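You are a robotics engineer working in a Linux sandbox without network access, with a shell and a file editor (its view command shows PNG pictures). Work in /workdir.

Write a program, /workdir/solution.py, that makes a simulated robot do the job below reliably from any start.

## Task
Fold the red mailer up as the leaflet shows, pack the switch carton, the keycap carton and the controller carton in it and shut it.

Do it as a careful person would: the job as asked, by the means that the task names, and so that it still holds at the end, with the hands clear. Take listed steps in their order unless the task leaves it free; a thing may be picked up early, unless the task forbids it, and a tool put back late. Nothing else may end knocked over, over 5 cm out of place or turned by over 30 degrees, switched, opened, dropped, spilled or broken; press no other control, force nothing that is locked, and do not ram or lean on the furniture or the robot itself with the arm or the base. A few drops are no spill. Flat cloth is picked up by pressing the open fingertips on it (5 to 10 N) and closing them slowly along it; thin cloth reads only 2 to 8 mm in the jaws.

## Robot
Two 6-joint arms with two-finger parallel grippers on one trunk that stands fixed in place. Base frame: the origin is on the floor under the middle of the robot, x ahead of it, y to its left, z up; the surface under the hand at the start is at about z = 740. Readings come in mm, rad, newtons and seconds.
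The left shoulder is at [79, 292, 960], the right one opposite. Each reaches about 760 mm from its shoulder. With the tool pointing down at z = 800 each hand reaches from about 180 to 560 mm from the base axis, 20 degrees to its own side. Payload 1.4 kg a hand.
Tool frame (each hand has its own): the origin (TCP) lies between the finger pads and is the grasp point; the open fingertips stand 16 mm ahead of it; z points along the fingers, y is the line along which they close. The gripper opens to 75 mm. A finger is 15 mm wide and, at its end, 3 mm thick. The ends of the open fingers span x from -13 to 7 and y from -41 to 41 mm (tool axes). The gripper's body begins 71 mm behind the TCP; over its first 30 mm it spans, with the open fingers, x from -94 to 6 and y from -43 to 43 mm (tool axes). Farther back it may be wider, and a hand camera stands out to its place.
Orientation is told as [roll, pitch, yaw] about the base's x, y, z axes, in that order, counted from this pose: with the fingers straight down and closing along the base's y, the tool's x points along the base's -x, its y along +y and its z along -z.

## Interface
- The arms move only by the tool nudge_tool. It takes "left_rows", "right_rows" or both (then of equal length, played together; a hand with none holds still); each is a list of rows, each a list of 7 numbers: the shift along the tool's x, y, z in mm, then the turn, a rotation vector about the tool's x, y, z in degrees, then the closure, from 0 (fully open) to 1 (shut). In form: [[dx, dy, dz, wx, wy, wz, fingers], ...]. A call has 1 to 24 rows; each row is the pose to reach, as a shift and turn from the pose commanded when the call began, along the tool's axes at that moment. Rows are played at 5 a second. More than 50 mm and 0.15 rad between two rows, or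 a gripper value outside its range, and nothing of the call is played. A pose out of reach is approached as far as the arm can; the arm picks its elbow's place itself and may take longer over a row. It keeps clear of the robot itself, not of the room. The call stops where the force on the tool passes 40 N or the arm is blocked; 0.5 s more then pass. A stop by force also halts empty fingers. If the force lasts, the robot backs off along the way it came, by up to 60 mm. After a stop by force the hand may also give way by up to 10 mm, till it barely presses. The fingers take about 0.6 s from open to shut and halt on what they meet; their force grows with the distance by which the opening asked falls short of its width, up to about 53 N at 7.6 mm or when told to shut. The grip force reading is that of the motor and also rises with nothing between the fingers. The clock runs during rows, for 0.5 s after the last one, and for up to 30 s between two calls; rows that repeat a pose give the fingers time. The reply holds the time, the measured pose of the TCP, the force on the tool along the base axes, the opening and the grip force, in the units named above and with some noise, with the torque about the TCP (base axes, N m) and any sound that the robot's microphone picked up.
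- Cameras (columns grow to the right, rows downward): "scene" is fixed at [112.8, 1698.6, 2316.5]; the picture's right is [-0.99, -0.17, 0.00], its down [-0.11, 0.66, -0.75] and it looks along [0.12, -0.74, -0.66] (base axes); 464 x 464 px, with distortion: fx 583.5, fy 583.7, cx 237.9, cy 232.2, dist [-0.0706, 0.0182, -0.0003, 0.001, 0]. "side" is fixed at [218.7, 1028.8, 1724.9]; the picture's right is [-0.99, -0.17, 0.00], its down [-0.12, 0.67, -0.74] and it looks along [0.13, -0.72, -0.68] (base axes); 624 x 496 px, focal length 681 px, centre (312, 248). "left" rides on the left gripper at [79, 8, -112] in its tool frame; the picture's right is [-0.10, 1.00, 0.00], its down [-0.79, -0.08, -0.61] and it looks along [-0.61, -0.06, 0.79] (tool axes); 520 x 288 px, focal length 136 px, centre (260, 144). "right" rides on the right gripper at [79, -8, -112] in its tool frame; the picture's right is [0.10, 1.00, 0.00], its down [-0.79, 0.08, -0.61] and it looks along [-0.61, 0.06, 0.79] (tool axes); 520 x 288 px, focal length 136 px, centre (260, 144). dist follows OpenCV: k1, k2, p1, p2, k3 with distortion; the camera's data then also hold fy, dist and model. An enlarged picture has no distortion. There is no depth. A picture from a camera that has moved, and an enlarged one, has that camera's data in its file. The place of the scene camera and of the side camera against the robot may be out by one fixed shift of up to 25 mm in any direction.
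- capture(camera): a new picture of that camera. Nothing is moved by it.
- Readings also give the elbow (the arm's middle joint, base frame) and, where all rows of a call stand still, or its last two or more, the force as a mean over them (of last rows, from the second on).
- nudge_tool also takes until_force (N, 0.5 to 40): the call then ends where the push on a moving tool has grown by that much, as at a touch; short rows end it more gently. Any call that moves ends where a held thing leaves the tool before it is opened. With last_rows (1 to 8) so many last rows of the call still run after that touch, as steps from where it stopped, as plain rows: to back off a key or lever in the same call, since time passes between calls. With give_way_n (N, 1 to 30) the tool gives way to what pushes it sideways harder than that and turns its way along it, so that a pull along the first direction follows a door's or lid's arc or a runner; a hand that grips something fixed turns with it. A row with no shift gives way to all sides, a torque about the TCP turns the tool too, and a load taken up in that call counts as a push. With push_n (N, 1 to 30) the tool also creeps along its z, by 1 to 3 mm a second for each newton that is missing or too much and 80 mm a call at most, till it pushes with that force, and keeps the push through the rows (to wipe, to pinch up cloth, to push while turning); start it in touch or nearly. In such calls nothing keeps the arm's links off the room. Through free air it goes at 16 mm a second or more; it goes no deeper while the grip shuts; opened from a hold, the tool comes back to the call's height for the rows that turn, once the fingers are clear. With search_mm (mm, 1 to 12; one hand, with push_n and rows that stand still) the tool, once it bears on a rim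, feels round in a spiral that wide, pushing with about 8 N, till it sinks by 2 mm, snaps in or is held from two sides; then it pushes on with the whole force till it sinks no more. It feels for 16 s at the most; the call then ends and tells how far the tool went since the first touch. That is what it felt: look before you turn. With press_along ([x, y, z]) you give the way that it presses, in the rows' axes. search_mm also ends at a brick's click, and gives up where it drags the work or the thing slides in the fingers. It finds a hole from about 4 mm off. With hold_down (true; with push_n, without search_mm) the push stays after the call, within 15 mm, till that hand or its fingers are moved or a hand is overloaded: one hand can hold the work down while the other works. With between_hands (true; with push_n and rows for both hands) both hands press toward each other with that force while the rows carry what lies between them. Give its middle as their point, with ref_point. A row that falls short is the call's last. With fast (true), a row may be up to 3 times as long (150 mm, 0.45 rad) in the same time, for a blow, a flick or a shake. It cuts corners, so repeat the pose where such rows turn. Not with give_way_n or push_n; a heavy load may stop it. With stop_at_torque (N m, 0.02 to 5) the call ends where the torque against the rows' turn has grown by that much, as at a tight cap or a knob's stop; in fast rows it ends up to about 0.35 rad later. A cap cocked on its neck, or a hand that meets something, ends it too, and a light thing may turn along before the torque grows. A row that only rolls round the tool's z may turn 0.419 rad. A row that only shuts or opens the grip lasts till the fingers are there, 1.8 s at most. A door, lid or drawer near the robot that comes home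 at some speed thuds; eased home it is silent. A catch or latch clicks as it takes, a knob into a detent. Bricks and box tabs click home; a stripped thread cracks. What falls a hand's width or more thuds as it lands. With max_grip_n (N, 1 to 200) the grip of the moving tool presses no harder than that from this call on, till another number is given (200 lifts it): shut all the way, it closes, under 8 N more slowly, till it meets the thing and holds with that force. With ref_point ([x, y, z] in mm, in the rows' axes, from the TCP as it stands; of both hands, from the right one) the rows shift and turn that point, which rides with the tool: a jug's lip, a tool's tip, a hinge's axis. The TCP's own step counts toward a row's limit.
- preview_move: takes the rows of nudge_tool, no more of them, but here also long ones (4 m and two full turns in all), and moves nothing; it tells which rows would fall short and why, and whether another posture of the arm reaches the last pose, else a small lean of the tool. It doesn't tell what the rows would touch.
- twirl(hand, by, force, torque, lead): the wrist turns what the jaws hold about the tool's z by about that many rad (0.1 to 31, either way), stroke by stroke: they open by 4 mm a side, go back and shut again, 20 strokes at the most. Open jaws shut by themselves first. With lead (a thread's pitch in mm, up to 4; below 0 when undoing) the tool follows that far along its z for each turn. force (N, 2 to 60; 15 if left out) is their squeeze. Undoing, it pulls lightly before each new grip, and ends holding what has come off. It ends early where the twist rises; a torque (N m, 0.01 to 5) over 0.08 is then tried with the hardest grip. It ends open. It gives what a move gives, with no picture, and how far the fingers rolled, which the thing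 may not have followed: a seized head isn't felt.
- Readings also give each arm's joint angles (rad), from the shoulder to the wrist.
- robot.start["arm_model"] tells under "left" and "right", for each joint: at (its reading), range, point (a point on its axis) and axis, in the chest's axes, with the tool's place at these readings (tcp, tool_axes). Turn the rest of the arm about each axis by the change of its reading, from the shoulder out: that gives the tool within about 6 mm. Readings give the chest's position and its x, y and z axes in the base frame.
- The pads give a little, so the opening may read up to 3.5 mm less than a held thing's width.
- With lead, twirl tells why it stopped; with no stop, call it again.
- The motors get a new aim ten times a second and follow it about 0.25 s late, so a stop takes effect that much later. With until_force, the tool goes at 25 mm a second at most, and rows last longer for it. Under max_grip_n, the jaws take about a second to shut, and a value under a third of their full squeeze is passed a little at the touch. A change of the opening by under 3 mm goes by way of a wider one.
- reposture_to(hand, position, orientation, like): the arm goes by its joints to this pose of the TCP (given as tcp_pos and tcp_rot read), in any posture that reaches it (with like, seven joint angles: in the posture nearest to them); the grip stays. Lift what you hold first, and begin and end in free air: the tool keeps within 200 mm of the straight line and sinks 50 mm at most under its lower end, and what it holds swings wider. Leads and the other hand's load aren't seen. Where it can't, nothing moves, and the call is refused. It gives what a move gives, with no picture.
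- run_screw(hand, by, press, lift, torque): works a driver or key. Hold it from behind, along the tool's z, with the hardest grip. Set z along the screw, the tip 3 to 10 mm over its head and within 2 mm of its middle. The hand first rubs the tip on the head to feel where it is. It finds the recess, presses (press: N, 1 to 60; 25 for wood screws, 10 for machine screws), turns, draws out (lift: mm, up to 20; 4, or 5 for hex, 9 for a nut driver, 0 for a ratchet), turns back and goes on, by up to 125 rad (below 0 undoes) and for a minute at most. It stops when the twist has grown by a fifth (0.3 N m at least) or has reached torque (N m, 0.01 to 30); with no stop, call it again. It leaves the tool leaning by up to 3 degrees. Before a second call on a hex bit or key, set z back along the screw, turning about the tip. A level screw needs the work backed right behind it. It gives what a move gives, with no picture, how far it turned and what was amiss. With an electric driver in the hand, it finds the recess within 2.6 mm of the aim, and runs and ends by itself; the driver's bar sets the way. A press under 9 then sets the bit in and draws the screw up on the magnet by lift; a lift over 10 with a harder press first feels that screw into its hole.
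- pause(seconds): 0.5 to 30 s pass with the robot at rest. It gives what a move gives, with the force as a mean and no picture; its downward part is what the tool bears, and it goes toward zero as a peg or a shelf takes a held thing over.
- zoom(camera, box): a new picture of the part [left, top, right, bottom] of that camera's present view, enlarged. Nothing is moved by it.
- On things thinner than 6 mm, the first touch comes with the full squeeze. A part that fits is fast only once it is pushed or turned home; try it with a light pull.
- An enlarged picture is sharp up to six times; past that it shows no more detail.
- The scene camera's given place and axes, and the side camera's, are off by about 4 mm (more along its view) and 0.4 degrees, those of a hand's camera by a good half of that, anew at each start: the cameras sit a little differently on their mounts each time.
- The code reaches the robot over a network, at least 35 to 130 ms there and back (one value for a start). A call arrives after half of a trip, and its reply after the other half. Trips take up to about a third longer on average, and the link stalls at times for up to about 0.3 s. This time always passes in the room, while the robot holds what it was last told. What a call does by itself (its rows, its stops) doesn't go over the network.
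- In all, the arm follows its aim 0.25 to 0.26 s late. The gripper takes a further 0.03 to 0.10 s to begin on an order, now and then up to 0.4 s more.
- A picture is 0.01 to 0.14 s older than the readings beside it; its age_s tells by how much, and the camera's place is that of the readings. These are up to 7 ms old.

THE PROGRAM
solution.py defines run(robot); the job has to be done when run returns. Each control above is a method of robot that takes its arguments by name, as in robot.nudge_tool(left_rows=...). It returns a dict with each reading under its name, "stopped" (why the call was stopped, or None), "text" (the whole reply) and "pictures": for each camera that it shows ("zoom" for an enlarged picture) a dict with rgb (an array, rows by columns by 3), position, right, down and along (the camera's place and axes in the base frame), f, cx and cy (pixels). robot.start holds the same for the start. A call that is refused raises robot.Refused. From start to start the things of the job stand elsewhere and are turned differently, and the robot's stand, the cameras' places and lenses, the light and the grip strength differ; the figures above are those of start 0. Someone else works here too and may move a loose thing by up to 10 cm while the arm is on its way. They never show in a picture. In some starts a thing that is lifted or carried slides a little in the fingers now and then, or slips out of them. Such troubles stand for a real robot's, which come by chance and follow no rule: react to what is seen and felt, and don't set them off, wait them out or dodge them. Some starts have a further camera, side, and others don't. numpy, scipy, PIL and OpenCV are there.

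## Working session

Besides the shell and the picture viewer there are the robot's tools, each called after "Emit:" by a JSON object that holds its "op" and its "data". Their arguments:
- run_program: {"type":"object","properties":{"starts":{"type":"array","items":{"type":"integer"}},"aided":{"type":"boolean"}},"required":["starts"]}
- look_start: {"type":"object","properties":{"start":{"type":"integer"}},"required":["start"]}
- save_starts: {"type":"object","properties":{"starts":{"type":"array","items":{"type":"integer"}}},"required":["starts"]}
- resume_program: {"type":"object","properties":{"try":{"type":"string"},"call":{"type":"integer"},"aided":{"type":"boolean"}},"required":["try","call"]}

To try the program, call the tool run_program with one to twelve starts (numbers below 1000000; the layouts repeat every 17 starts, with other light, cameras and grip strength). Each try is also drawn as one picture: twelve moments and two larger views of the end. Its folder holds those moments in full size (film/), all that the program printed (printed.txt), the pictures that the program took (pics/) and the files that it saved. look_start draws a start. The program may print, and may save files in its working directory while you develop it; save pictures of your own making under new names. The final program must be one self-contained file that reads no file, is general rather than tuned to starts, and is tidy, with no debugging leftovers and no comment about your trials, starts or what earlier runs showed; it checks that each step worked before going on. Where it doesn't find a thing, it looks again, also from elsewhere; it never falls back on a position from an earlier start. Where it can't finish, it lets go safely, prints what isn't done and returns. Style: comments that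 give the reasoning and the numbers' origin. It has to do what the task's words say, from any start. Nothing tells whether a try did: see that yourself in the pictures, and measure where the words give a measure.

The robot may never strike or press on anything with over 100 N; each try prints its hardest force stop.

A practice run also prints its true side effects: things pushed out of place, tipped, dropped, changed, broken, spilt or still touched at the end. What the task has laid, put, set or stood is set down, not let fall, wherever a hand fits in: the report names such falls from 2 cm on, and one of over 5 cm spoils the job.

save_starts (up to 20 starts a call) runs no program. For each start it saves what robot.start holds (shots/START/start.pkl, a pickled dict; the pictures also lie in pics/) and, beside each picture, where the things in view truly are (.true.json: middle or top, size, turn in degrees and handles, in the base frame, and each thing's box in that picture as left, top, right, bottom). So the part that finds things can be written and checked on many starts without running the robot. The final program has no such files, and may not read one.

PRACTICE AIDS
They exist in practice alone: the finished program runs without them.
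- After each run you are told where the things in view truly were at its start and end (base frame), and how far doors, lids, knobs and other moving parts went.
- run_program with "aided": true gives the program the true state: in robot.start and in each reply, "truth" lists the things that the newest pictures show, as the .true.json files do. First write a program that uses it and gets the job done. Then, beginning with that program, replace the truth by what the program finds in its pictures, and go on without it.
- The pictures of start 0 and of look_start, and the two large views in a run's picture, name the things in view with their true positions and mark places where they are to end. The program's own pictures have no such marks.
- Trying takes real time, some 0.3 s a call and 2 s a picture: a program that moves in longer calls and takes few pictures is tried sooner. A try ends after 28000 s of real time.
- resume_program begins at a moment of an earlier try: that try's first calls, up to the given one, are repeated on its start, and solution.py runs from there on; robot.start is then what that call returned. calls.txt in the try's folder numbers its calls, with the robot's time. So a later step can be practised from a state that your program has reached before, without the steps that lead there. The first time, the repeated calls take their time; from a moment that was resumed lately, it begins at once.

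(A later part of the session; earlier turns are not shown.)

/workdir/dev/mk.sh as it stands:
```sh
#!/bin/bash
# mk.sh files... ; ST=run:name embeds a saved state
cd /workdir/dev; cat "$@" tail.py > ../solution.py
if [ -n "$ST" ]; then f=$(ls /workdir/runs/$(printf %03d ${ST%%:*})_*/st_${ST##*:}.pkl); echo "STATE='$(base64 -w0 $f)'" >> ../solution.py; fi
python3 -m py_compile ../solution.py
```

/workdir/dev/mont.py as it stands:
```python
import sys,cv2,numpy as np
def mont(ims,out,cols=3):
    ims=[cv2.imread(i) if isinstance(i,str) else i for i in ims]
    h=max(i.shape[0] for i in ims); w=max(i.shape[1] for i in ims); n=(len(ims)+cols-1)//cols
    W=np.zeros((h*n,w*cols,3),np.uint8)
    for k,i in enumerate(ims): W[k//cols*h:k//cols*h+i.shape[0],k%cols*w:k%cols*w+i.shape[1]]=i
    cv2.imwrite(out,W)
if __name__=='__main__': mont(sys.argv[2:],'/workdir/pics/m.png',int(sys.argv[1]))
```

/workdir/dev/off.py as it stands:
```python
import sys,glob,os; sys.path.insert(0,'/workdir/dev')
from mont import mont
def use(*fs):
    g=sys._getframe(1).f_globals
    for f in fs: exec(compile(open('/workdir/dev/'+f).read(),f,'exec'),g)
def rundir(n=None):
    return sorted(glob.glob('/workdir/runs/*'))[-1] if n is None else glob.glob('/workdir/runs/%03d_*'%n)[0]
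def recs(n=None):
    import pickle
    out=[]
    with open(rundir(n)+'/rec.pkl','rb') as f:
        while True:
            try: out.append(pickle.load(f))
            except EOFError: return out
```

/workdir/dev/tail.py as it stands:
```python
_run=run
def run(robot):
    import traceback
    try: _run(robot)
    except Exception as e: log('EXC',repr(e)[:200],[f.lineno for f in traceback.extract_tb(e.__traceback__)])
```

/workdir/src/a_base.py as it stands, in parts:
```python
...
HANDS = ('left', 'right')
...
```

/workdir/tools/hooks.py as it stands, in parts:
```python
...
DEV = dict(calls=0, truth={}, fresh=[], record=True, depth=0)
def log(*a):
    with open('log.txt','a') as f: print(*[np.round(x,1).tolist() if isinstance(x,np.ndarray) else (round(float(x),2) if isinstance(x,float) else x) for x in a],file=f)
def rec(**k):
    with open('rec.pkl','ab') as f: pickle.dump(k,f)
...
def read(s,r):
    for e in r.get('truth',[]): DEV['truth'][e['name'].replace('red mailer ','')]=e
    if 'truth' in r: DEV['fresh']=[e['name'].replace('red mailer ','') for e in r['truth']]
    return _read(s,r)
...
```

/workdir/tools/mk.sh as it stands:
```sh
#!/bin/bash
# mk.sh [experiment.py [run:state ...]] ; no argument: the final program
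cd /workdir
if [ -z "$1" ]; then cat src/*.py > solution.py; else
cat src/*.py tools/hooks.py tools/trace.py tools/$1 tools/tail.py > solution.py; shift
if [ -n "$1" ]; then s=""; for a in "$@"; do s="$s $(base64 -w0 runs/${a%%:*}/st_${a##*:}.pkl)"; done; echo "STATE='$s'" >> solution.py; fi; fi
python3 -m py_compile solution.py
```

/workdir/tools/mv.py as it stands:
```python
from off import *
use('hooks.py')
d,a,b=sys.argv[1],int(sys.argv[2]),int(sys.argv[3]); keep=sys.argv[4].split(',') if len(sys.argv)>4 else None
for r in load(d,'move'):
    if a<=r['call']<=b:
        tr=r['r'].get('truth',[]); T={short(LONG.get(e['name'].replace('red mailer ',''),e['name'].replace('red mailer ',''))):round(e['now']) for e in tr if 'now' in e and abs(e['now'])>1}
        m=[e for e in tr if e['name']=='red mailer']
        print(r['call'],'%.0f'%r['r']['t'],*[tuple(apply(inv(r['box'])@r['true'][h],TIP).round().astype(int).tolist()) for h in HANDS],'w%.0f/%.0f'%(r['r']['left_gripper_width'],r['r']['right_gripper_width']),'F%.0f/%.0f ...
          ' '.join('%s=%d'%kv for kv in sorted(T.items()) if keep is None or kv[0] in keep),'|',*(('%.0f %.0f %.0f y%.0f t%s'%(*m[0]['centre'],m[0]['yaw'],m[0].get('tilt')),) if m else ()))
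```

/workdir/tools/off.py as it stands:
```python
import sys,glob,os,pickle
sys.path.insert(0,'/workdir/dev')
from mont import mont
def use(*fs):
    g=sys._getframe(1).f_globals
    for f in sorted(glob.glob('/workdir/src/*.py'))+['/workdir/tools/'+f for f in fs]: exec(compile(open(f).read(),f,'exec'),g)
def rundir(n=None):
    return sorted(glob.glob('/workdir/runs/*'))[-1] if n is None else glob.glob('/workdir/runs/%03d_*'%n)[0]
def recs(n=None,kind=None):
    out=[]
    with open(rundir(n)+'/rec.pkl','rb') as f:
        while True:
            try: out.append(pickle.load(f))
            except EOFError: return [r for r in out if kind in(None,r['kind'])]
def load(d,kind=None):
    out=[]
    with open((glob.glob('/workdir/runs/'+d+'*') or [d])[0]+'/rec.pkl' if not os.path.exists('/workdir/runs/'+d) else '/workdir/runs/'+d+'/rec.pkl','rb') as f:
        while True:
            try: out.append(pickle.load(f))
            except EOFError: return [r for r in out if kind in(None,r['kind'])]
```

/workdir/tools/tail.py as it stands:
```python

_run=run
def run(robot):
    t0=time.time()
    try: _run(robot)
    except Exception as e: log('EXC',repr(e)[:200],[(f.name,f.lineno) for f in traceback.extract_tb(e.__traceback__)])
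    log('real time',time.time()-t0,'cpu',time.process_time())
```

```bash
cd /workdir; cat src/c_model.py src/d_see.py
```

```text
# -------------------------------------------------------------------------------------- the mailer
# The mailer's frame: origin on the table under the middle of the base, u to the right, v toward
# the lid, z up. The outlines are those of the flat blank, measured in pictures of it.

CARD = 3.0      # thickness; the creases lie in the middle of it
# A panel hangs on its parent by a crease through `at`, square to the direction `out`.
Panel = namedtuple('Panel', 'parent at out outline')


def panels():
    def symmetric(half):
        return half + [(-u, v) for u, v in half[::-1]]

    def flipped(points, along_u, along_v=1):
        return [(u * along_u, v * along_v) for u, v in points][::along_u * along_v]

    table = {
        'base': (None, None, None, symmetric([(93, -51.5), (93, 51.5)])),
        'front': ('base', (0, -51.5), (0, -1),
                  symmetric([(0, -98.6), (5.6, -100), (9.6, -104), (11, -109.4), (90, -109.4), (90, -51.5)])),
        'back': ('base', (0, 51.5), (0, 1), symmetric([(90, 51.5), (90, 110)])),
        'lid': ('back', (0, 110), (0, 1), symmetric([(82.3, 110), (82.3, 209.6)])),
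        'tuck': ('lid', (0, 209.6), (0, 1),
                 symmetric([(77.3, 209.6), (77.3, 240), (75.6, 248.3), (70.8, 255.3), (63.8, 259.9), (55.5, 261.6)]))}
    outer = [(93, -51.5), (99, -53), (151.3, -53), (151.3, 53), (99, 53), (93, 51.5)]
    top = [(151.3, -48.9), (158.1, -48.7), (158.1, 48.7), (151.3, 48.9)]
    inner = [(158.1, -48.7), (214, -45.5), (214, 45.5), (158.1, 48.7)]
    ear = [(90, 55), (133, 55), (137.4, 59.3), (137.4, 91.7), (112.8, 105.9), (90, 107.4)]
    wing = [(82.3, 113.4), (90.4, 114.2), (97.5, 117.3), (104.9, 122.4), (115, 132.1), (123, 142.5), (131, 155),
            (131, 186), (82.3, 203.2)]
    for hand, s in SIDE.items():
        for name, parent, u, outline in (('outer', 'base', 93, flipped(outer, s)),
                                         ('top', hand + ' outer', 151.3, flipped(top, s)),
                                         ('inner', hand + ' top', 158.1, flipped(inner, s)),
                                         ('front ear', 'front', 90, flipped(ear, s, -1)),
                                         ('back ear', 'back', 90, flipped(ear, s)),
                                         ('wing', 'lid', 82.3, flipped(wing, s))):
            table[f'{hand} {name}'] = (parent, (u * s, 0), (s, 0), outline)
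    return {name: Panel(*entry[:3], np.array([(u, v, 0.0) for u, v in entry[3]])) for name, entry in table.items()}


PANELS = panels()


def crease(name):
    """A point of a crease and its axis, in the flat blank."""
    panel = PANELS[name]
    return np.array([*panel.at, CARD / 2]), np.array([panel.out[1], -panel.out[0], 0.0])


def panel_poses(fold):
    """For each panel, what takes its points from the flat blank to the folded mailer."""
    poses = {'base': np.eye(4)}
    for name, panel in list(PANELS.items())[1:]:
        point, axis = crease(name)
        poses[name] = poses[panel.parent] @ about(point, rotation(axis * np.radians(fold.get(name, 0))))
    return poses


def carried_by(name):
    return [name] + [moved for child, panel in PANELS.items() if panel.parent == name for moved in carried_by(child)]


def rim_points(spacing=4):
    """Points along all outlines: the number of their panel, their place and the outward direction."""
    points = []
    for index, panel in enumerate(PANELS.values()):
        for a, b in zip(panel.outline, np.roll(panel.outline, -1, 0)):
            count = int(np.linalg.norm(b - a) / spacing)
            points += [(index, a + (b - a) * (i + 0.5) / count, np.cross(unit(b - a), [0, 0, 1])) for i in range(count)]
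    return map(np.array, zip(*points))


RIM_PANEL, RIM, RIM_OUT = rim_points()
RIM_MOVED_BY = {name: np.isin(np.array(list(PANELS))[RIM_PANEL], carried_by(name)) for name in PANELS}


def place_rim(poses, points):
    T = np.array(list(poses))[RIM_PANEL]
    return np.einsum('nij,nj->ni', T[:, :3, :3], points) + T[:, :3, 3]


# ------------------------------------------------------------------------------ seeing the mailer

class Shot:
    """A picture, the pose of its camera, and which of its pixels show the red card."""

    def __init__(self, picture, camera):
        self.lens = {key: picture[key] for key in ('f', 'fy', 'cx', 'cy', 'dist') if key in picture}
        self.rgb, self.camera = picture['rgb'].astype('f4'), camera
        self.size = np.array(self.rgb.shape[1::-1])
        R, G, B = cv2.GaussianBlur(self.rgb, (0, 0), 0.6).transpose(2, 0, 1)
        # Ratios of colours hold in any light. The black fingers are neither card nor background:
        # they may hide either, and background has to be brighter than the card's green to count.
        self.card = (R - G > 0.38 * R) & (R - G > 10) & (B > 0.6 * G) & (B < 1.6 * G + 5)
        self.background = (R - G < 0.25 * R) & (G > 1.15 * (np.median(G[self.card]) if self.card.any() else 40))
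        self.vote = self.card.astype('f4') - self.background

    def pixel(self, X):
        """Where points in the camera's frame lie in the picture."""
        x, y = np.moveaxis(X[..., :2] / np.maximum(X[..., 2:], 1e-3), -1, 0)
        lens = self.lens
        if 'dist' in lens:
            k1, k2, p1, p2, k3 = lens['dist']
            r = np.minimum(x * x + y * y, 6)
            x, y = x * k + 2 * p1 * x * y + p2 * (r + 2 * x * x), y * k + p1 * (r + 2 * y * y) + 2 * p2 * x * y
        return np.stack([x * lens['f'] + lens['cx'], y * lens.get('fy', lens['f']) + lens['cy']], -1) - 0.5

    def at(self, image, points):
        """An image's values at a two-dimensional array of points in the base frame."""
        return sample(image, self.pixel(apply(inv(self.camera), points)))


def sample(image, xy):
    """An image's values between its pixels; 0 outside of it."""
    return cv2.remap(image.astype('f4'), np.clip(xy, -9, 9999).astype('f4'), None, cv2.INTER_LINEAR)


def seen_faces(view, fold):
    """The panels' poses in a camera, each moved to the face of the card that the camera sees."""
    poses = [view @ T for T in panel_poses(fold).values()]
    return [T @ pose([0, 0, CARD * (-T[:3, 2] @ T[:3, 3] > CARD / 2)]) for T in poses]


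def silhouette(shot, faces):
    mask = np.zeros(shot.card.shape, 'u1')
    X = place_rim(faces, RIM)
    xy = np.round(shot.pixel(X).clip(-9999, 9999) * 16).astype('i4')
    for index in np.unique(RIM_PANEL[X[:, 2] > 10]):
        cv2.fillPoly(mask, [xy[(RIM_PANEL == index) & (X[:, 2] > 10)]], 1, shift=4)
    return cv2.morphologyEx(mask, cv2.MORPH_CLOSE, np.ones((3, 3), 'u1'))


def overlap(shots, box, fold):
    """Card pixels that the model covers less the background pixels that it covers."""
    return sum(shot.vote[silhouette(shot, seen_faces(inv(shot.camera) @ box, fold)) > 0].sum() for shot in shots)


def mismatch(shots, box, fold):
    """The share of the mailer's picture that the model gets wrong by more than a pixel or two."""
    wrong = area = 0
    for shot in shots:
        mask = silhouette(shot, seen_faces(inv(shot.camera) @ box, fold))
        # Cut edges, deep shade, print on the lid and cartons in the tray are gaps in the red, and no mismatch.
        margin = np.ones((5, 5), 'u1')
        bridged = cv2.morphologyEx(shot.card | mask & ~shot.background, cv2.MORPH_CLOSE, margin)
        outlines = cv2.findContours(bridged, cv2.RETR_EXTERNAL, cv2.CHAIN_APPROX_SIMPLE)[0]
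        filled = cv2.drawContours(np.zeros_like(mask), outlines, -1, 1, -1)
        patches = cv2.connectedComponents(filled)[1]
        card = np.isin(patches, patches[(mask & filled) > 0])
        wrong += (card & ~cv2.dilate(mask, margin).astype(bool)).sum()
        wrong += (shot.background & ~card & cv2.erode(mask, margin).astype(bool)).sum()
        area += (card & (mask > 0) & (shot.vote != 0)).sum()
    return (wrong + 50) / (area + 50)


def search_box(shots, box, fold, span, turn):
    """The pose within a span (mm) and a turn of `box` that puts most of the model's points on card."""
    points = place_rim(panel_poses(fold).values(), RIM - np.resize([3, 12, 22], (len(RIM), 1)) * RIM_OUT)[::5]
    x, y, yaw = *box[:2, 3], yaw_of(box)
    step, swing = min(20, span / 3), min(8, turn / 2)
    for _ in range(3):
        shifts = np.array([(x + dx, y + dy, TABLE) for dx, dy in product(np.arange(-span, span + 0.1, step), repeat=2)])
        yaws = yaw + np.arange(-turn, turn + 0.1, swing)
        votes = [cv2.GaussianBlur(shot.vote, (0, 0), 0.5 + step / 6) for shot in shots]
        scores = np.array([sum(shot.at(vote, shifts[:, None] + points @ rz(angle).T).sum(1)
                               for shot, vote in zip(shots, votes)) for angle in yaws])
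        best_yaw, best_shift = np.unravel_index(scores.argmax(), scores.shape)
        x, y, yaw = *shifts[best_shift, :2], yaws[best_yaw]
        span, turn, step, swing = step, swing, step / 3, swing / 3
    return on_table(x, y, yaw)


def edge_offsets(shot, view, fold, reach):
    """The model's outline points: their numbers, places in the camera, picture normals, and how many
    pixels farther out the edge of the card is seen."""
    faces = seen_faces(view, fold)
    X = place_rim(faces, RIM)
    xy = shot.pixel(X)
    along = shot.pixel(place_rim(faces, RIM + np.cross(RIM_OUT, [0, 0, 1]))) - xy
    outward = shot.pixel(place_rim(faces, RIM + RIM_OUT)) - xy
    normal = along[:, ::-1] * [1, -1] / (np.linalg.norm(along, axis=1)[:, None] + 1e-9)
    normal *= np.sign((normal * outward).sum(1))[:, None]
    # Only such points count as have the model on one side of them and nothing of it on the other.
    across = xy[:, None] + np.array([-4, -2, 2, 3.5, 5, 7])[:, None] * normal[:, None]
    inside = sample(silhouette(shot, faces), across) > 0.5
    used = np.flatnonzero((X[:, 2] > 20) & (xy > 3).all(1) & (xy < shot.size - 4).all(1)
                          & inside[:, :2].all(1) & ~inside[:, 2:].any(1))
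    if not len(used):
        return used, X[used], normal[used], np.zeros(0)
    # Along each normal, in half pixels: the steepest fall of redness with card before it and
    # background behind it, nearer ones preferred.
    offsets = np.arange(-reach - 6, reach + 8.1, 0.5)
    line = xy[used, None] + offsets[:, None] * normal[used, None]
    red = sample(shot.rgb[..., 0] - shot.rgb[..., 1], line)
    card, background = sample(shot.card, line) > 0.5, sample(shot.background, line) > 0.5
    k = np.arange(12, len(offsets) - 16)
    fall = red[:, k - 2] + red[:, k - 1] - red[:, k + 1] - red[:, k + 2]
    is_edge = card[:, k - 5] & ~card[:, k + 5] & (background[:, k + 8] | background[:, k + 15])
    score = fall * is_edge * (1 - 0.5 * np.abs(offsets[k]) / reach)
    around = np.clip(score.argmax(1)[:, None] + np.arange(-3, 4), 0, len(k) - 1)
    fall = np.take_along_axis(fall, around, 1)
    weight = np.maximum(fall - 0.3 * fall[:, 3:4], 0)
    found = (weight * offsets[k][around]).sum(1) / (weight.sum(1) + 1e-9)
    good = score.max(1) > 5
    return used[good], X[used[good]], normal[used[good]], found[good]


Fit = namedtuple('Fit', 'box fold cameras points scatter covariance')


def fit_edges(shots, box, fold, doubt, box_doubt=(50, 0.5), camera_doubt=(0.7, 0.003), reaches=(10, 6, 4, 3, 2, 2)):
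    """Fit the model's outline to the card's edges. `doubt` names creases and how far each may be
    off; the other two tell that (mm, rad) for the mailer's pose and for the cameras."""
    fold, cameras = {**dict.fromkeys(doubt, 0.0), **fold}, [shot.camera for shot in shots]
    own = 3 + len(doubt)
    spread = np.r_[box_doubt[0], box_doubt, np.radians(list(doubt.values())),
                   np.tile(np.repeat(camera_doubt, 3), len(shots))]
    total = np.zeros(len(spread))
    for reach in reaches:
        poses, slopes, offsets = panel_poses(fold), [], []
        for i, (shot, camera) in enumerate(zip(shots, cameras)):
            view = inv(camera) @ box
            used, X, normal, found = edge_offsets(shot, view, fold, reach)
            per_mm = shot.lens['f'] * np.c_[normal / X[:, 2:], -(normal * X[:, :2]).sum(1) / X[:, 2] ** 2]
            J = np.zeros((len(used), len(spread)))
            J[:, :2] = per_mm @ view[:3, :2]
            J[:, 2] = (np.cross(view[:3, 2], X - view[:3, 3]) * per_mm).sum(1)
            for j, name in enumerate(doubt):
                (point, axis), T = crease(name), view @ poses[name]
                swept = np.cross(T[:3, :3] @ axis, X - apply(T, point))
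                J[:, 3 + j] = (swept * per_mm).sum(1) * RIM_MOVED_BY[name][used]
            J[:, own + 6 * i:own + 6 * i + 6] = -np.c_[per_mm, np.cross(X, per_mm)]
            slopes.append(J)
            offsets.append(found)
        J, found = np.vstack(slopes), np.concatenate(offsets)
        if len(found) < 20:
            return Fit(box, fold, cameras, 0, np.inf, np.diag(spread ** 2))
        step = np.zeros(len(spread))
        for tolerance in (reach, reach / 2, reach / 4, max(0.3, reach / 6)):      # false edges lose weight
            weight = 4 / reach ** 2 / (1 + ((found - J @ step) / tolerance) ** 2)
            covariance = np.linalg.inv(J.T @ (J * weight[:, None]) + np.diag(spread ** -2))
            step = covariance @ (J.T @ (weight * found) - total / spread ** 2)
        total += step
        box = box @ pose([*step[:2], 0], rotation([0, 0, step[2]]))
        fold.update({name: fold[name] + np.degrees(turn) for name, turn in zip(doubt, step[3:])})
        cameras = [camera @ twist(step[own + 6 * i:own + 6 * i + 6]) for i, camera in enumerate(cameras)]
    left = np.abs(found - J @ step)
    return Fit(box, fold, cameras, int((left < 1).sum()), np.median(left), covariance)
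```

```bash
cd /workdir/tools; cat > f2.py <<'E'
from off import *
import re
use('hooks.py')
rows={}
for d in sorted(glob.glob('/workdir/runs/0[89]*/rec.pkl')+glob.glob('/workdir/runs/1*/rec.pkl')):
    d=d.split('/')[-2]
    if len(sys.argv)>1 and not d.startswith(tuple(sys.argv[1:])): continue
    try: L=open('/workdir/runs/'+d+'/log.txt').read()
    except: continue
    m=re.search(r'= st 9 call (\d+)',L)
    if not m: continue
    c=int(m.group(1))
    try: M={r['call']:r for r in load(d,'move')}
    except Exception as e: print(d,e); continue
    print(d,c)
    for h in HANDS: print('  ',h[0],' '.join('%2.0f'%np.linalg.norm(M[c+k]['r'][h+'_force']) for k in range(1,21) if c+k in M), np.round(M[c+12]['r'][h+'_force']).tolist(),np.round(M[c+13]['r'][h+'_force']).tolist())
E
python3 f2.py
```

```text
082_start8 190
   l 17 19 18 18 18  7  7 19 18 18 17 18 16 17 17 16 17  2  2 [-2.0, 2.0, 18.0] [-1.0, 1.0, 16.0]
   r  1  2  2  2  4  1  1  2  3  4  7  5  7 14 20 21  1  1  1 [-3.0, 1.0, 4.0] [-5.0, -2.0, 4.0]
087_start31 178
   l 19 20 19 19 19  6  8 18 20 19 20 21 18 19 20  3  4  3 [-3.0, 2.0, 20.0] [-2.0, 2.0, 18.0]
   r  1  2  1  2  1  2  1  2  3  3  3  5  5  7  1  1  4  2 [0.0, 3.0, 3.0] [-3.0, -2.0, 4.0]
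087_start32 187
   l 16 18 17 18 17  6  6 19 20 18 20 20 18 18 19 20 21 18  4  1 [-3.0, 2.0, 20.0] [-0.0, 0.0, 18.0]
   r  2  2  2  2  2  1  2  2  2  4  3  3  9 13 22 24  4 13  2  1 [1.0, 2.0, 2.0] [-5.0, -6.0, 4.0]
093_start39 179
   l 20 22 22 21 21  7  6 20 20 20 21 20 21 19 21 19 20  3  1 [-3.0, 2.0, 19.0] [-2.0, 3.0, 21.0]
   r  1  1  2  1  2  1  3  3  2  3  3  1  2 10  1 21  4  1  1 [1.0, 1.0, 1.0] [1.0, -1.0, 0.0]
093_start40 178
   l 22 22 21 21 21  7  6 19 19 19 21 18 20 19 20 17 21  2  2 [-3.0, 2.0, 18.0] [-4.0, 3.0, 19.0]
   r  1  4  3  2  2  1  1  1  2  2  3  1  2 10  3 21  1  1  2 [-1.0, 0.0, 1.0] [-2.0, -2.0, -1.0]
093_start42 178
   l 18 20 18 19 20  7  7 16 17 16 18 17 17 17 18 17 18  2  1 [-1.0, 1.0, 17.0] [-1.0, 1.0, 17.0]
   r  2  1  2  2  3  2  1  2  3  4  2  3  3  8  3 18  2  1  2 [0.0, 2.0, 2.0] [-2.0, -2.0, 1.0]
095_start111 179
   l 19 20 19 17 19  7  7 20 20 18 20 19 18 19 18 17 20  3  1 [-3.0, 4.0, 19.0] [-2.0, 3.0, 18.0]
   r  1  3  1  2  2  0  2  2  3  2  4  2  7 10  2 22  3  1  0 [0.0, 1.0, 2.0] [-4.0, -5.0, 2.0]
095_start113 178
   l 20 19 20 20 19  6  6 18 18 18 19 18 19 20 20 17 19  2  1 [-2.0, 2.0, 18.0] [-2.0, 2.0, 19.0]
   r  2  0  2  2  1  1  1  2  1  2  4  3  2  9  2 20  2  1  1 [0.0, 2.0, 2.0] [-1.0, -2.0, 2.0]
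099_start171 173
   l 22 23 21 19 21  7  6 21 18 19 19 20 18 20 19 18 20  2  1 [-2.0, 1.0, 20.0] [-1.0, 1.0, 18.0]
   r  1  2  1  2  2  1  1  2  3  4  1  1  8  9  2 23  3  2  1 [1.0, 1.0, 1.0] [-4.0, -6.0, 3.0]
```

```bash
cd /workdir/tools; cat > x13.py <<'E'

DEV['until']=11; DEV['record']=False
E
./mk.sh x13.py
```

```text
(no output)
```

Emit:
{"op": "run_program", "data": {"starts": [327,333,336], "aided": true}}

```text
start 327: the program ran to its end; ended at 463 s after 236 calls; force stops 0; side effects: none; picture: runs/114_start327/film.png
truly, at the start (base frame, mm): red mailer middle [339.0, -17.0, 741.0], turned -67.0 degrees; switch carton middle [428.0, 232.0, 749.0], turned -150.0 degrees; red mailer inside top [343.0, -16.0, 743.0], turned -67.0 degrees; keycap carton middle [439.0, -286.0, 748.0], turned 158.0 degrees; controller carton middle [204.0, -381.0, 748.0], turned 86.0 degrees; red mailer left outer wall middle [291.0, 95.0, 741.0], turned to -0.0 degrees (shut 90.0, open 0.0); red mailer left back ear middle [368.0, 117.0, 741.0], turned to 0.0 degrees (shut 90.0, open 0.0); red mailer left wall top middle [278.0, 125.0, 741.0], turned to -0.0 degrees (shut 90.0, open 0.0); red mailer left inner wall middle [266.0, 154.0, 741.0], turned to -0.0 degrees (shut 90.0, open 0.0); red mailer left front ear middle [222.0, 55.0, 741.0], turned to -0.0 degrees (shut 90.0, open 0.0); red mailer back wall middle [414.0, 15.0, 741.0], turned to -0.0 degrees (shut 90.0, open 0.0); red mailer left lid wing middle [446.0, 140.0, 741.0], turned to 0.0 degrees (shut 90.0, open 0.0); red mailer right inner wall middle [413.0, -189.0, 741.0], turned to -0.0 degrees (shut 90.0, open 0.0); red mailer front wall middle [266.0, -49.0, 741.0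], turned to 0.0 degrees (shut 90.0, open 0.0); red mailer right front ear middle [311.0, -152.0, 741.0], turned to -0.0 degrees (shut 90.0, open 0.0); red mailer right wall top middle [400.0, -160.0, 741.0], turned to -0.0 degrees (shut 90.0, open 0.0)
truly, at the end (base frame, mm): red mailer middle [435.0, 7.0, 741.0], turned -89.0 degrees; switch carton middle [482.0, 370.0, 749.0], turned 179.0 degrees; red mailer inside top [439.0, 7.0, 743.0], turned -89.0 degrees; keycap carton middle [475.0, -379.0, 748.0], turned 179.0 degrees; controller carton middle [362.0, -378.0, 748.0], turned -1.0 degrees; red mailer left lid wing middle [490.0, 110.0, 850.0], turned to 0.0 degrees (shut 90.0, open 0.0); red mailer right lid wing middle [492.0, -96.0, 850.0], turned to 0.9 degrees (shut 90.0, open 0.0); red mailer left wall top middle [434.0, 97.0, 799.0], turned to 90.5 degrees (shut 90.0, open 0.0); red mailer right wall top middle [436.0, -84.0, 800.0], turned to 84.4 degrees (shut 90.0, open 0.0); red mailer left outer wall middle [434.0, 100.0, 771.0], turned to 89.5 degrees (shut 90.0, open 0.0); red mailer left front ear middle [402.0, 97.0, 771.0], turned to 89.4 degrees (shut 90.0, open 0.0); red mailer left inner wall middle [434.0, 93.0, 771.0], turned to 88.8 degrees (shut 90.0, open 0.0); red mailer left back ear middle [464.0, 97.0, 770.0], turned to 89.4 degrees (shut 90.0, open 0.0); red mailer right front ear middle [404.0, -84.0, 771.0], turned to 89.4 degrees (shut 90.0, open 0.0); red mailer right outer wall middle [436.0, -87.0, 771.0], turned to 89.5 degrees (shut 90.0, open 0.0); red mailer right inner wall middle [436.0, -80.0, 772.0], turned to 94.8 degrees (shut 90.0, open 0.0)
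truly, parts that move: red mailer left outer wall turns from 90 (shut) to 0 (open) degrees: -0 at the start, -0.1 to 90.4 on the way, 89.5 at the end; red mailer left back ear turns from 90 (shut) to 0 (open) degrees: 0 at the start, -6.4 to 137.6 on the way, 89.4 at the end; red mailer left wall top turns from 90 (shut) to 0 (open) degrees: -0 at the start, -0.2 to 92 on the way, 90.5 at the end; red mailer left inner wall turns from 90 (shut) to 0 (open) degrees: -0 at the start, -0.2 to 110.5 on the way, 88.8 at the end; red mailer left front ear turns from 90 (shut) to 0 (open) degrees: -0 at the start, -10 to 149 on the way, 89.4 at the end; red mailer back wall turns from 90 (shut) to 0 (open) degrees: -0 at the start, -0 to 88.7 on the way, 88 at the end; red mailer left lid wing turns from 90 (shut) to 0 (open) degrees: 0 at the start, 0 to 0 on the way, 0 at the end; red mailer right inner wall turns from 90 (shut) to 0 (open) degrees: -0 at the start, -0 to 111.3 on the way, 94.8 at the end

start 333: the program ran to its end; ended at 437 s after 223 calls; force stops 0; side effects: none; picture: runs/114_start333/film.png
truly, at the start (base frame, mm): red mailer middle [297.0, -37.0, 741.0], turned -95.0 degrees; switch carton middle [447.0, 299.0, 749.0], turned 53.0 degrees; red mailer inside top [301.0, -38.0, 743.0], turned -95.0 degrees; keycap carton middle [494.0, -269.0, 748.0], turned 56.0 degrees; controller carton middle [220.0, -316.0, 748.0], turned 38.0 degrees; red mailer left outer wall middle [308.0, 85.0, 741.0], turned to -0.0 degrees (shut 90.0, open 0.0); red mailer left front ear middle [229.0, 82.0, 741.0], turned to -0.0 degrees (shut 90.0, open 0.0); red mailer left wall top middle [311.0, 117.0, 741.0], turned to -0.0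 degrees (shut 90.0, open 0.0); red mailer front wall middle [217.0, -30.0, 741.0], turned to 0.0 degrees (shut 90.0, open 0.0); red mailer right back ear middle [365.0, -157.0, 741.0], turned to 0.0 degrees (shut 90.0, open 0.0); red mailer left inner wall middle [314.0, 148.0, 741.0], turned to -0.0 degrees (shut 90.0, open 0.0); red mailer left back ear middle [386.0, 67.0, 741.0], turned to 0.0 degrees (shut 90.0, open 0.0); red mailer right inner wall middle [279.0, -223.0, 741.0], turned to -0.0 degrees (shut 90.0, open 0.0); red mailer right lid wing middle [446.0, -155.0, 741.0], turned to 0.0 degrees (shut 90.0, open 0.0); red mailer right wall top middle [282.0, -192.0, 741.0], turned to -0.0 degrees (shut 90.0, open 0.0); red mailer back wall middle [377.0, -45.0, 741.0], turned to -0.0 degrees (shut 90.0, open 0.0)
truly, at the end (base frame, mm): red mailer middle [434.0, -1.0, 741.0], turned -92.0 degrees; switch carton middle [488.0, 359.0, 749.0], turned -3.0 degrees; red mailer inside top [438.0, -1.0, 743.0], turned -92.0 degrees; keycap carton middle [456.0, -389.0, 748.0], turned -3.0 degrees; controller carton middle [348.0, -384.0, 748.0], turned -2.0 degrees; red mailer left lid wing middle [491.0, 101.0, 850.0], turned to -0.1 degrees (shut 90.0, open 0.0); red mailer right lid wing middle [485.0, -106.0, 850.0], turned to -1.1 degrees (shut 90.0, open 0.0); red mailer left wall top middle [437.0, 89.0, 800.0], turned to 88.2 degrees (shut 90.0, open 0.0); red mailer right wall top middle [431.0, -91.0, 800.0], turned to 84.4 degrees (shut 90.0, open 0.0); red mailer left front ear middle [404.0, 90.0, 771.0], turned to 89.4 degrees (shut 90.0, open 0.0); red mailer left outer wall middle [437.0, 93.0, 771.0], turned to 89.5 degrees (shut 90.0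, open 0.0); red mailer right front ear middle [399.0, -90.0, 771.0], turned to 89.4 degrees (shut 90.0, open 0.0); red mailer right outer wall middle [431.0, -94.0, 771.0], turned to 89.5 degrees (shut 90.0, open 0.0); red mailer left inner wall middle [436.0, 85.0, 772.0], turned to 91.1 degrees (shut 90.0, open 0.0); red mailer right inner wall middle [431.0, -87.0, 772.0], turned to 94.9 degrees (shut 90.0, open 0.0); red mailer left back ear middle [466.0, 88.0, 769.0], turned to 89.4 degrees (shut 90.0, open 0.0)
truly, parts that move: red mailer left outer wall turns from 90 (shut) to 0 (open) degrees: -0 at the start, -0.1 to 90.4 on the way, 89.5 at the end; red mailer left front ear turns from 90 (shut) to 0 (open) degrees: -0 at the start, -9.5 to 149.7 on the way, 89.4 at the end; red mailer left wall top turns from 90 (shut) to 0 (open) degrees: -0 at the start, -0.2 to 90.5 on the way, 88.2 at the end; red mailer front wall turns from 90 (shut) to 0 (open) degrees: 0 at the start, 0 to 139.4 on the way, 83.6 at the end; red mailer right back ear turns from 90 (shut) to 0 (open) degrees: 0 at the start, -6.6 to 142.6 on the way, 89.4 at the end; red mailer left inner wall turns from 90 (shut) to 0 (open) degrees: -0 at the start, -0 to 103.9 on the way, 91.1 at the end; red mailer left back ear turns from 90 (shut) to 0 (open) degrees: 0 at the start, -6.6 to 141 on the way, 89.4 at the end; red mailer right inner wall turns from 90 (shut) to 0 (open) degrees: -0 at the start, -0 to 111.9 on the way, 94.9 at the end

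start 336: the program ran to its end; ended at 445 s after 228 calls; force stops 0; side effects: none; picture: runs/114_start336/film.png
truly, at the start (base frame, mm): red mailer middle [303.0, 30.0, 741.0], turned -76.0 degrees; switch carton middle [605.0, 250.0, 749.0], turned 71.0 degrees; red mailer inside top [307.0, 31.0, 743.0], turned -76.0 degrees; keycap carton middle [465.0, -274.0, 748.0], turned 127.0 degrees; controller carton middle [263.0, -231.0, 748.0], turned -102.0 degrees; red mailer left outer wall middle [273.0, 149.0, 741.0], turned to -0.0 degrees (shut 90.0, open 0.0); red mailer left back ear middle [352.0, 159.0, 741.0], turned to 0.0 degrees (shut 90.0, open 0.0); red mailer left wall top middle [265.0, 180.0, 741.0], turned to -0.0 degrees (shut 90.0, open 0.0); red mailer back wall middle [381.0, 50.0, 741.0], turned to -0.0 degrees (shut 90.0, open 0.0); red mailer left front ear middle [199.0, 120.0, 741.0], turned to -0.0 degrees (shut 90.0, open 0.0); red mailer left inner wall middle [257.0, 211.0, 741.0], turned to -0.0 degrees (shut 90.0, open 0.0); red mailer right wall top middle [341.0, -120.0, 741.0], turned to -0.0 degrees (shut 90.0, open 0.0); red mailer right inner wall middle [349.0, -150.0, 741.0], turned to -0.0 degrees (shut 90.0, open 0.0); red mailer right outer wall middle [333.0, -89.0, 741.0], turned to -0.0 degrees (shut 90.0, open 0.0); red mailer right front ear middle [254.0, -98.0, 741.0], turned to -0.0 degrees (shut 90.0, open 0.0); red mailer left lid wing middle [432.0, 169.0, 741.0], turned to 0.0 degrees (shut 90.0, open 0.0)
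truly, at the end (base frame, mm): red mailer middle [437.0, 12.0, 741.0], turned -91.0 degrees; switch carton middle [472.0, 379.0, 749.0], turned 5.0 degrees; red mailer inside top [441.0, 12.0, 743.0], turned -91.0 degrees; keycap carton middle [482.0, -372.0, 748.0], turned -180.0 degrees; controller carton middle [373.0, -372.0, 748.0], turned -180.0 degrees; red mailer right lid wing middle [490.0, -92.0, 850.0], turned to -1.2 degrees (shut 90.0, open 0.0); red mailer left lid wing middle [492.0, 114.0, 850.0], turned to 0.0 degrees (shut 90.0, open 0.0); red mailer left wall top middle [438.0, 102.0, 800.0], turned to 87.0 degrees (shut 90.0, open 0.0); red mailer right wall top middle [436.0, -78.0, 800.0], turned to 86.2 degrees (shut 90.0, open 0.0); red mailer left front ear middle [407.0, 102.0, 771.0], turned to 89.4 degrees (shut 90.0, open 0.0); red mailer left outer wall middle [438.0, 105.0, 771.0], turned to 89.5 degrees (shut 90.0, open 0.0); red mailer right outer wall middle [436.0, -82.0, 771.0], turned to 89.5 degrees (shut 90.0, open 0.0); red mailer right front ear middle [404.0, -78.0, 771.0], turned to 89.4 degrees (shut 90.0, open 0.0); red mailer left inner wall middle [438.0, 98.0, 772.0], turned to 92.3 degrees (shut 90.0, open 0.0); red mailer right inner wall middle [436.0, -75.0, 772.0], turned to 93.0 degrees (shut 90.0, open 0.0); red mailer right back ear middle [466.0, -79.0, 770.0], turned to 89.4 degrees (shut 90.0, open 0.0)
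truly, parts that move: red mailer left outer wall turns from 90 (shut) to 0 (open) degrees: -0 at the start, -0.1 to 90.4 on the way, 89.5 at the end; red mailer left back ear turns from 90 (shut) to 0 (open) degrees: 0 at the start, -6.7 to 141.1 on the way, 89.4 at the end; red mailer left wall top turns from 90 (shut) to 0 (open) degrees: -0 at the start, -0.1 to 95.9 on the way, 87 at the end; red mailer back wall turns from 90 (shut) to 0 (open) degrees: -0 at the start, -0 to 88.9 on the way, 88.3 at the end; red mailer left front ear turns from 90 (shut) to 0 (open) degrees: -0 at the start, -13.1 to 155.8 on the way, 89.4 at the end; red mailer left inner wall turns from 90 (shut) to 0 (open) degrees: -0 at the start, -0.1 to 110.5 on the way, 92.3 at the end; red mailer right wall top turns from 90 (shut) to 0 (open) degrees: -0 at the start, -0.2 to 94.8 on the way, 86.2 at the end; red mailer right inner wall turns from 90 (shut) to 0 (open) degrees: -0 at the start, -0 to 110 on the way, 93 at the end
```

```bash
cd /workdir; cat > solution.py <<'E'
def run(robot):
    s=robot.start
    print(s['stopped'], s['left_force'], s['right_force'], s['left_gripper_width'], s['right_gripper_width'], s['left_tcp_pos'], s['right_tcp_pos'])
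    robot.capture(camera='left'); r=robot.capture(camera='right')
    print([(e['name'][11:],round(e['now'])) for e in r['truth'] if 'now' in e])
E
cd tools; for s in 327 333 336; do c=$(grep "= st 9" ../runs/114_start$s/log.txt | awk '{print $5}'); echo $s $c; python3 mv.py 114_start$s $((c+1)) $((c+19)) ro,rt,ri,front,back,rfe,rbe; done
```

```text
327 187
188 355 (-95, 11, 1) (238, -20, 150) w30/0 F19/0 back=68 front=78 | 429 -4 741 y-91 t0
189 360 (-95, 9, 0) (50, -67, 43) w30/0 F18/0 back=68 front=84 rbe=82 rfe=88 | 429 -4 741 y-91 t0
190 365 (-95, 9, 0) (92, 62, 119) w30/0 F18/0 back=88 front=83 rbe=82 | 429 -4 741 y-91 t0
191 366 (-94, 14, 4) (91, 62, 119) w30/0 F9/-0 back=88 front=83 rbe=82 | 429 -4 741 y-91 t0
192 369 (-93, 14, 5) (91, 62, 119) w2/0 F7/0 back=88 front=83 rbe=82 | 430 -1 742 y-90 t0
193 372 (-93, 14, 5) (174, 36, 151) w2/0 F8/-0 back=88 front=83 | 431 -2 741 y-90 t0
194 377 (-95, 14, 5) (245, -9, 13) w2/0 F6/0 back=88 front=83 | 431 -1 752 y-90 t7
195 378 (-95, 14, 5) (195, -9, 8) w2/0 F8/-1 back=88 front=83 | 431 -1 752 y-90 t7
196 379 (-91, 9, 2) (191, -10, 18) w2/0 F17/-2 back=88 front=83 ri=6 ro=11 rt=6 | 430 -1 742 y-90 t0
197 381 (-93, 10, 2) (99, -9, 44) w2/0 F16/-1 rbe=88 rfe=88 ri=6 ro=81 rt=7 | 431 1 741 y-90 t0
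198 386 (-93, 10, 2) (69, -8, 36) w2/42 F16/3 front=83 rbe=90 rfe=90 ri=39 ro=90 rt=90 | 431 1 741 y-90 t0
199 388 (-93, 10, 2) (76, -3, 18) w2/30 F16/2 front=84 rbe=90 rfe=90 ri=64 ro=90 rt=91 | 431 1 741 y-90 t0
200 390 (-94, 10, 2) (87, -1, 19) w3/9 F18/1 front=84 rbe=90 rfe=90 ri=111 ro=90 rt=69 | 431 1 741 y-90 t0
201 390 (-94, 10, 1) (86, -2, 19) w2/9 F16/2 front=84 rbe=90 rfe=90 ri=109 ro=90 rt=72 | 432 1 742 y-90 t0
202 392 (-94, 10, 1) (86, -4, 15) w2/10 F18/10 front=84 rbe=90 rfe=90 ri=101 ro=90 rt=80 | 432 1 741 y-90 t0
203 395 (-94, 10, 1) (90, -31, 79) w2/26 F18/-1 rbe=89 rfe=89 ri=100 ro=90 rt=79 | 432 1 741 y-90 t0
204 400 (-94, 10, 1) (87, -20, 60) w2/0 F16/22 rbe=90 rfe=90 ri=94 ro=90 rt=86 | 432 1 741 y-90 t0
205 404 (-94, 10, 1) (139, -40, 111) w2/0 F18/-2 back=89 front=84 rfe=89 rt=86 | 432 1 741 y-90 t0
206 407 (-121, -13, 92) (141, -41, 110) w26/0 F-1/-0 rfe=89 ri=94 ro=90 rt=86 | 432 2 741 y-90 t0
333 172
173 328 (-93, 8, 1) (240, -22, 150) w30/0 F19/-0 back=70 front=78 | 425 -11 741 y-92 t0
174 334 (-93, 8, 1) (50, -67, 42) w30/0 F19/-1 back=70 front=83 rbe=82 rfe=88 | 425 -11 741 y-92 t0
175 338 (-93, 8, 1) (93, 56, 114) w30/0 F19/-1 back=90 front=83 rbe=82 | 425 -11 741 y-92 t0
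176 340 (-95, 12, 5) (93, 57, 115) w30/0 F10/-1 back=90 front=83 rbe=82 | 425 -11 741 y-92 t0
177 342 (-94, 13, 5) (93, 57, 115) w2/0 F10/-1 back=90 front=83 rbe=82 | 425 -7 741 y-92 t0
178 346 (-94, 13, 5) (177, 34, 150) w2/0 F8/0 back=90 front=83 | 426 -7 741 y-92 t0
179 350 (-95, 14, 6) (245, -11, 15) w2/0 F8/1 back=90 front=83 | 426 -7 753 y-92 t7
180 351 (-96, 14, 6) (195, -12, 7) w2/0 F8/1 back=90 front=83 | 426 -7 753 y-92 t7
181 353 (-91, 8, 1) (193, -11, 17) w2/0 F18/-2 back=90 front=82 ri=5 ro=11 rt=6 | 426 -8 742 y-92 t0
182 355 (-96, 10, 2) (99, -10, 41) w3/0 F18/-1 rbe=88 rfe=88 ri=5 ro=72 rt=6 | 428 -2 741 y-91 t0
183 359 (-96, 10, 2) (65, -6, 36) w3/42 F19/2 front=83 rbe=90 rfe=90 ri=41 ro=90 rt=88 | 428 -2 741 y-91 t0
184 361 (-96, 10, 1) (71, -1, 19) w3/31 F18/3 front=83 rbe=90 rfe=90 ri=64 ro=90 rt=89 | 428 -2 741 y-91 t0
185 362 (-96, 10, 1) (82, -1, 19) w3/9 F19/2 front=83 rbe=90 rfe=90 ri=112 ro=90 rt=68 | 428 -2 741 y-91 t0
186 363 (-96, 10, 1) (81, -1, 19) w3/9 F18/1 front=83 rbe=90 rfe=90 ri=109 ro=90 rt=71 | 429 -2 741 y-91 t0
187 364 (-96, 10, 1) (82, -2, 19) w3/9 F18/14 front=83 rbe=90 rfe=90 ri=109 ro=90 rt=71 | 429 -2 741 y-91 t0
188 366 (-96, 10, 1) (83, -5, 15) w3/9 F17/27 front=83 rbe=90 rfe=90 ri=109 ro=90 rt=71 | 429 -2 741 y-91 t0
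189 367 (-96, 10, 1) (83, -4, 14) w3/12 F19/26 front=83 rbe=90 rfe=90 ri=98 ro=90 rt=82 | 429 -2 741 y-91 t0
190 370 (-96, 10, 1) (89, -30, 79) w3/26 F19/-1 rbe=90 rfe=89 ri=98 ro=90 rt=81 | 429 -2 741 y-91 t0
191 376 (-96, 10, 1) (86, -20, 61) w3/0 F16/22 rbe=90 rfe=90 ri=94 ro=90 rt=86 | 429 -2 741 y-91 t0
336 179
180 337 (-98, 9, 2) (240, -19, 148) w30/0 F20/-1 back=69 front=78 | 430 4 741 y-90 t0
181 342 (-98, 9, 3) (50, -66, 43) w30/0 F19/-1 back=69 front=84 rbe=81 rfe=87 | 430 4 741 y-90 t0
182 347 (-97, 9, 3) (92, 59, 121) w30/0 F19/-1 back=89 front=84 rbe=81 | 430 4 741 y-90 t0
183 348 (-96, 13, 6) (92, 59, 121) w30/0 F11/-1 back=89 front=84 rbe=81 | 430 4 741 y-90 t0
184 350 (-95, 14, 5) (92, 59, 121) w2/0 F12/-1 back=88 front=84 rbe=81 | 430 7 742 y-91 t0
185 354 (-95, 14, 6) (175, 36, 149) w2/0 F10/-0 back=88 front=84 | 431 7 741 y-91 t0
186 358 (-95, 15, 7) (247, -10, 14) w2/0 F8/1 back=88 front=84 | 432 7 753 y-91 t7
187 359 (-96, 15, 7) (196, -11, 8) w2/0 F6/-2 back=88 front=84 | 432 7 753 y-91 t7
188 361 (-94, 11, 4) (192, -11, 18) w2/0 F18/-0 back=88 front=84 ri=5 ro=11 rt=6 | 432 7 742 y-91 t0
189 363 (-99, 13, 4) (95, -3, 58) w2/0 F18/3 rbe=89 rfe=88 ri=5 ro=82 rt=6 | 434 12 741 y-90 t0
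190 367 (-99, 14, 4) (67, -8, 35) w2/42 F18/1 front=84 rbe=89 rfe=89 ri=36 ro=89 rt=93 | 435 12 741 y-90 t0
191 369 (-99, 14, 4) (71, -2, 20) w2/32 F18/3 front=85 rbe=89 rfe=89 ri=58 ro=90 rt=95 | 435 12 741 y-90 t0
192 370 (-99, 14, 4) (83, -1, 19) w2/9 F19/1 front=85 rbe=90 rfe=90 ri=110 ro=90 rt=70 | 435 12 741 y-90 t0
193 372 (-99, 14, 4) (82, -2, 19) w3/10 F18/2 front=85 rbe=90 rfe=90 ri=106 ro=90 rt=74 | 435 12 741 y-90 t0
194 374 (-99, 14, 4) (83, -3, 15) w3/10 F19/10 front=85 rbe=90 rfe=90 ri=101 ro=90 rt=80 | 435 12 741 y-90 t0
195 376 (-99, 14, 4) (91, -29, 79) w3/26 F19/-1 rbe=89 rfe=89 ri=100 ro=90 rt=79 | 435 12 741 y-90 t0
196 382 (-99, 14, 3) (87, -20, 58) w3/0 F17/19 rbe=89 rfe=89 ri=93 ro=90 rt=87 | 435 12 741 y-90 t0
197 385 (-99, 14, 3) (142, -40, 110) w3/0 F19/-1 back=89 front=85 rfe=89 rt=87 | 435 12 741 y-90 t0
198 388 (-119, -12, 92) (142, -40, 110) w26/0 F-1/0 rfe=89 ri=93 ro=90 rt=87 | 435 11 741 y-90 t0
```

Emit:
{"op": "resume_program", "data": {"try": "113_start333", "call": 182, "aided": true}}

```text
start 333: the program ran to its end; ended at 367 s after 2 calls; force stops 0; side effects: spares box is still touched; spares box left front ear is still touched; spares box left back ear is still touched; spares box right side is still touched; picture: runs/115_start333/film.png
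truly, at the start (base frame, mm): red mailer middle [297.0, -37.0, 741.0], turned -95.0 degrees; switch carton middle [447.0, 299.0, 749.0], turned 53.0 degrees; red mailer inside top [301.0, -38.0, 743.0], turned -95.0 degrees; keycap carton middle [494.0, -269.0, 748.0], turned 56.0 degrees; controller carton middle [220.0, -316.0, 748.0], turned 38.0 degrees; red mailer left outer wall middle [308.0, 85.0, 741.0], turned to -0.0 degrees (shut 90.0, open 0.0); red mailer left front ear middle [229.0, 82.0, 741.0], turned to -0.0 degrees (shut 90.0, open 0.0); red mailer left wall top middle [311.0, 117.0, 741.0], turned to -0.0 degrees (shut 90.0, open 0.0); red mailer front wall middle [217.0, -30.0, 741.0], turned to 0.0 degrees (shut 90.0, open 0.0); red mailer right back ear middle [365.0, -157.0, 741.0], turned to 0.0 degrees (shut 90.0, open 0.0); red mailer left inner wall middle [314.0, 148.0, 741.0], turned to -0.0 degrees (shut 90.0, open 0.0); red mailer left back ear middle [386.0, 67.0, 741.0], turned to 0.0 degrees (shut 90.0, open 0.0); red mailer right inner wall middle [279.0, -223.0, 741.0], turned to -0.0 degrees (shut 90.0, open 0.0); red mailer right lid wing middle [446.0, -155.0, 741.0], turned to 0.0 degrees (shut 90.0, open 0.0); red mailer right wall top middle [282.0, -192.0, 741.0], turned to -0.0 degrees (shut 90.0, open 0.0); red mailer back wall middle [377.0, -45.0, 741.0], turned to -0.0 degrees (shut 90.0, open 0.0)
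truly, at the end (base frame, mm): red mailer middle [436.0, 9.0, 741.0], turned -90.0 degrees; switch carton middle [489.0, 359.0, 749.0], turned -3.0 degrees; red mailer inside top [440.0, 9.0, 743.0], turned -90.0 degrees; keycap carton middle [457.0, -388.0, 748.0], turned -2.0 degrees; red mailer right wall top middle [435.0, -113.0, 796.0], turned to 7.0 degrees (shut 90.0, open 0.0); red mailer left back ear middle [465.0, 98.0, 769.0], turned to 91.8 degrees (shut 90.0, open 0.0); red mailer right inner wall middle [435.0, -121.0, 826.0], turned to 5.3 degrees (shut 90.0, open 0.0); red mailer left outer wall middle [436.0, 132.0, 742.0], turned to 0.2 degrees (shut 90.0, open 0.0); red mailer left front ear middle [403.0, 98.0, 772.0], turned to 93.6 degrees (shut 90.0, open 0.0); red mailer right outer wall middle [435.0, -98.0, 767.0], turned to 62.1 degrees (shut 90.0, open 0.0); red mailer right front ear middle [403.0, -80.0, 772.0], turned to 90.9 degrees (shut 90.0, open 0.0); red mailer left wall top middle [436.0, 164.0, 742.0], turned to 0.1 degrees (shut 90.0, open 0.0); red mailer right back ear middle [464.0, -82.0, 769.0], turned to 87.6 degrees (shut 90.0, open 0.0); red mailer right lid wing middle [486.0, -94.0, 850.0], turned to 0.3 degrees (shut 90.0, open 0.0); red mailer left inner wall middle [436.0, 195.0, 742.0], turned to -0.1 degrees (shut 90.0, open 0.0); red mailer back wall middle [487.0, 9.0, 771.0], turned to 90.7 degrees (shut 90.0, open 0.0)
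truly, parts that move: red mailer left outer wall turns from 90 (shut) to 0 (open) degrees: -0 at the start, -0.1 to 7.2 on the way, 0.2 at the end; red mailer left front ear turns from 90 (shut) to 0 (open) degrees: -0 at the start, -9.3 to 150.6 on the way, 93.6 at the end; red mailer left wall top turns from 90 (shut) to 0 (open) degrees: -0 at the start, -0.2 to 1.1 on the way, 0.1 at the end; red mailer front wall turns from 90 (shut) to 0 (open) degrees: 0 at the start, 0 to 139.3 on the way, 82.7 at the end; red mailer right back ear turns from 90 (shut) to 0 (open) degrees: 0 at the start, -6.7 to 140.6 on the way, 87.6 at the end; red mailer left inner wall turns from 90 (shut) to 0 (open) degrees: -0 at the start, -0.1 to 0.7 on the way, -0.1 at the end; red mailer left back ear turns from 90 (shut) to 0 (open) degrees: 0 at the start, -6.7 to 139.9 on the way, 91.8 at the end; red mailer right inner wall turns from 90 (shut) to 0 (open) degrees: -0 at the start, -0 to 5.9 on the way, 5.3 at the end
None [-1.9, 5.5, 18.2] [-1.1, -3.7, 2.8] 2.8 0.0 [432.8, 81.2, 763.4] [424.0, -125.7, 787.5]
[('right wall top', 7), ('left back ear', 92), ('right inner wall', 5), ('left outer wall', 0), ('left front ear', 94), ('right outer wall', 62), ('right front ear', 91), ('left wall top', 0), ('right back ear', 88), ('right lid wing', 0), ('left inner wall', 0)]
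```

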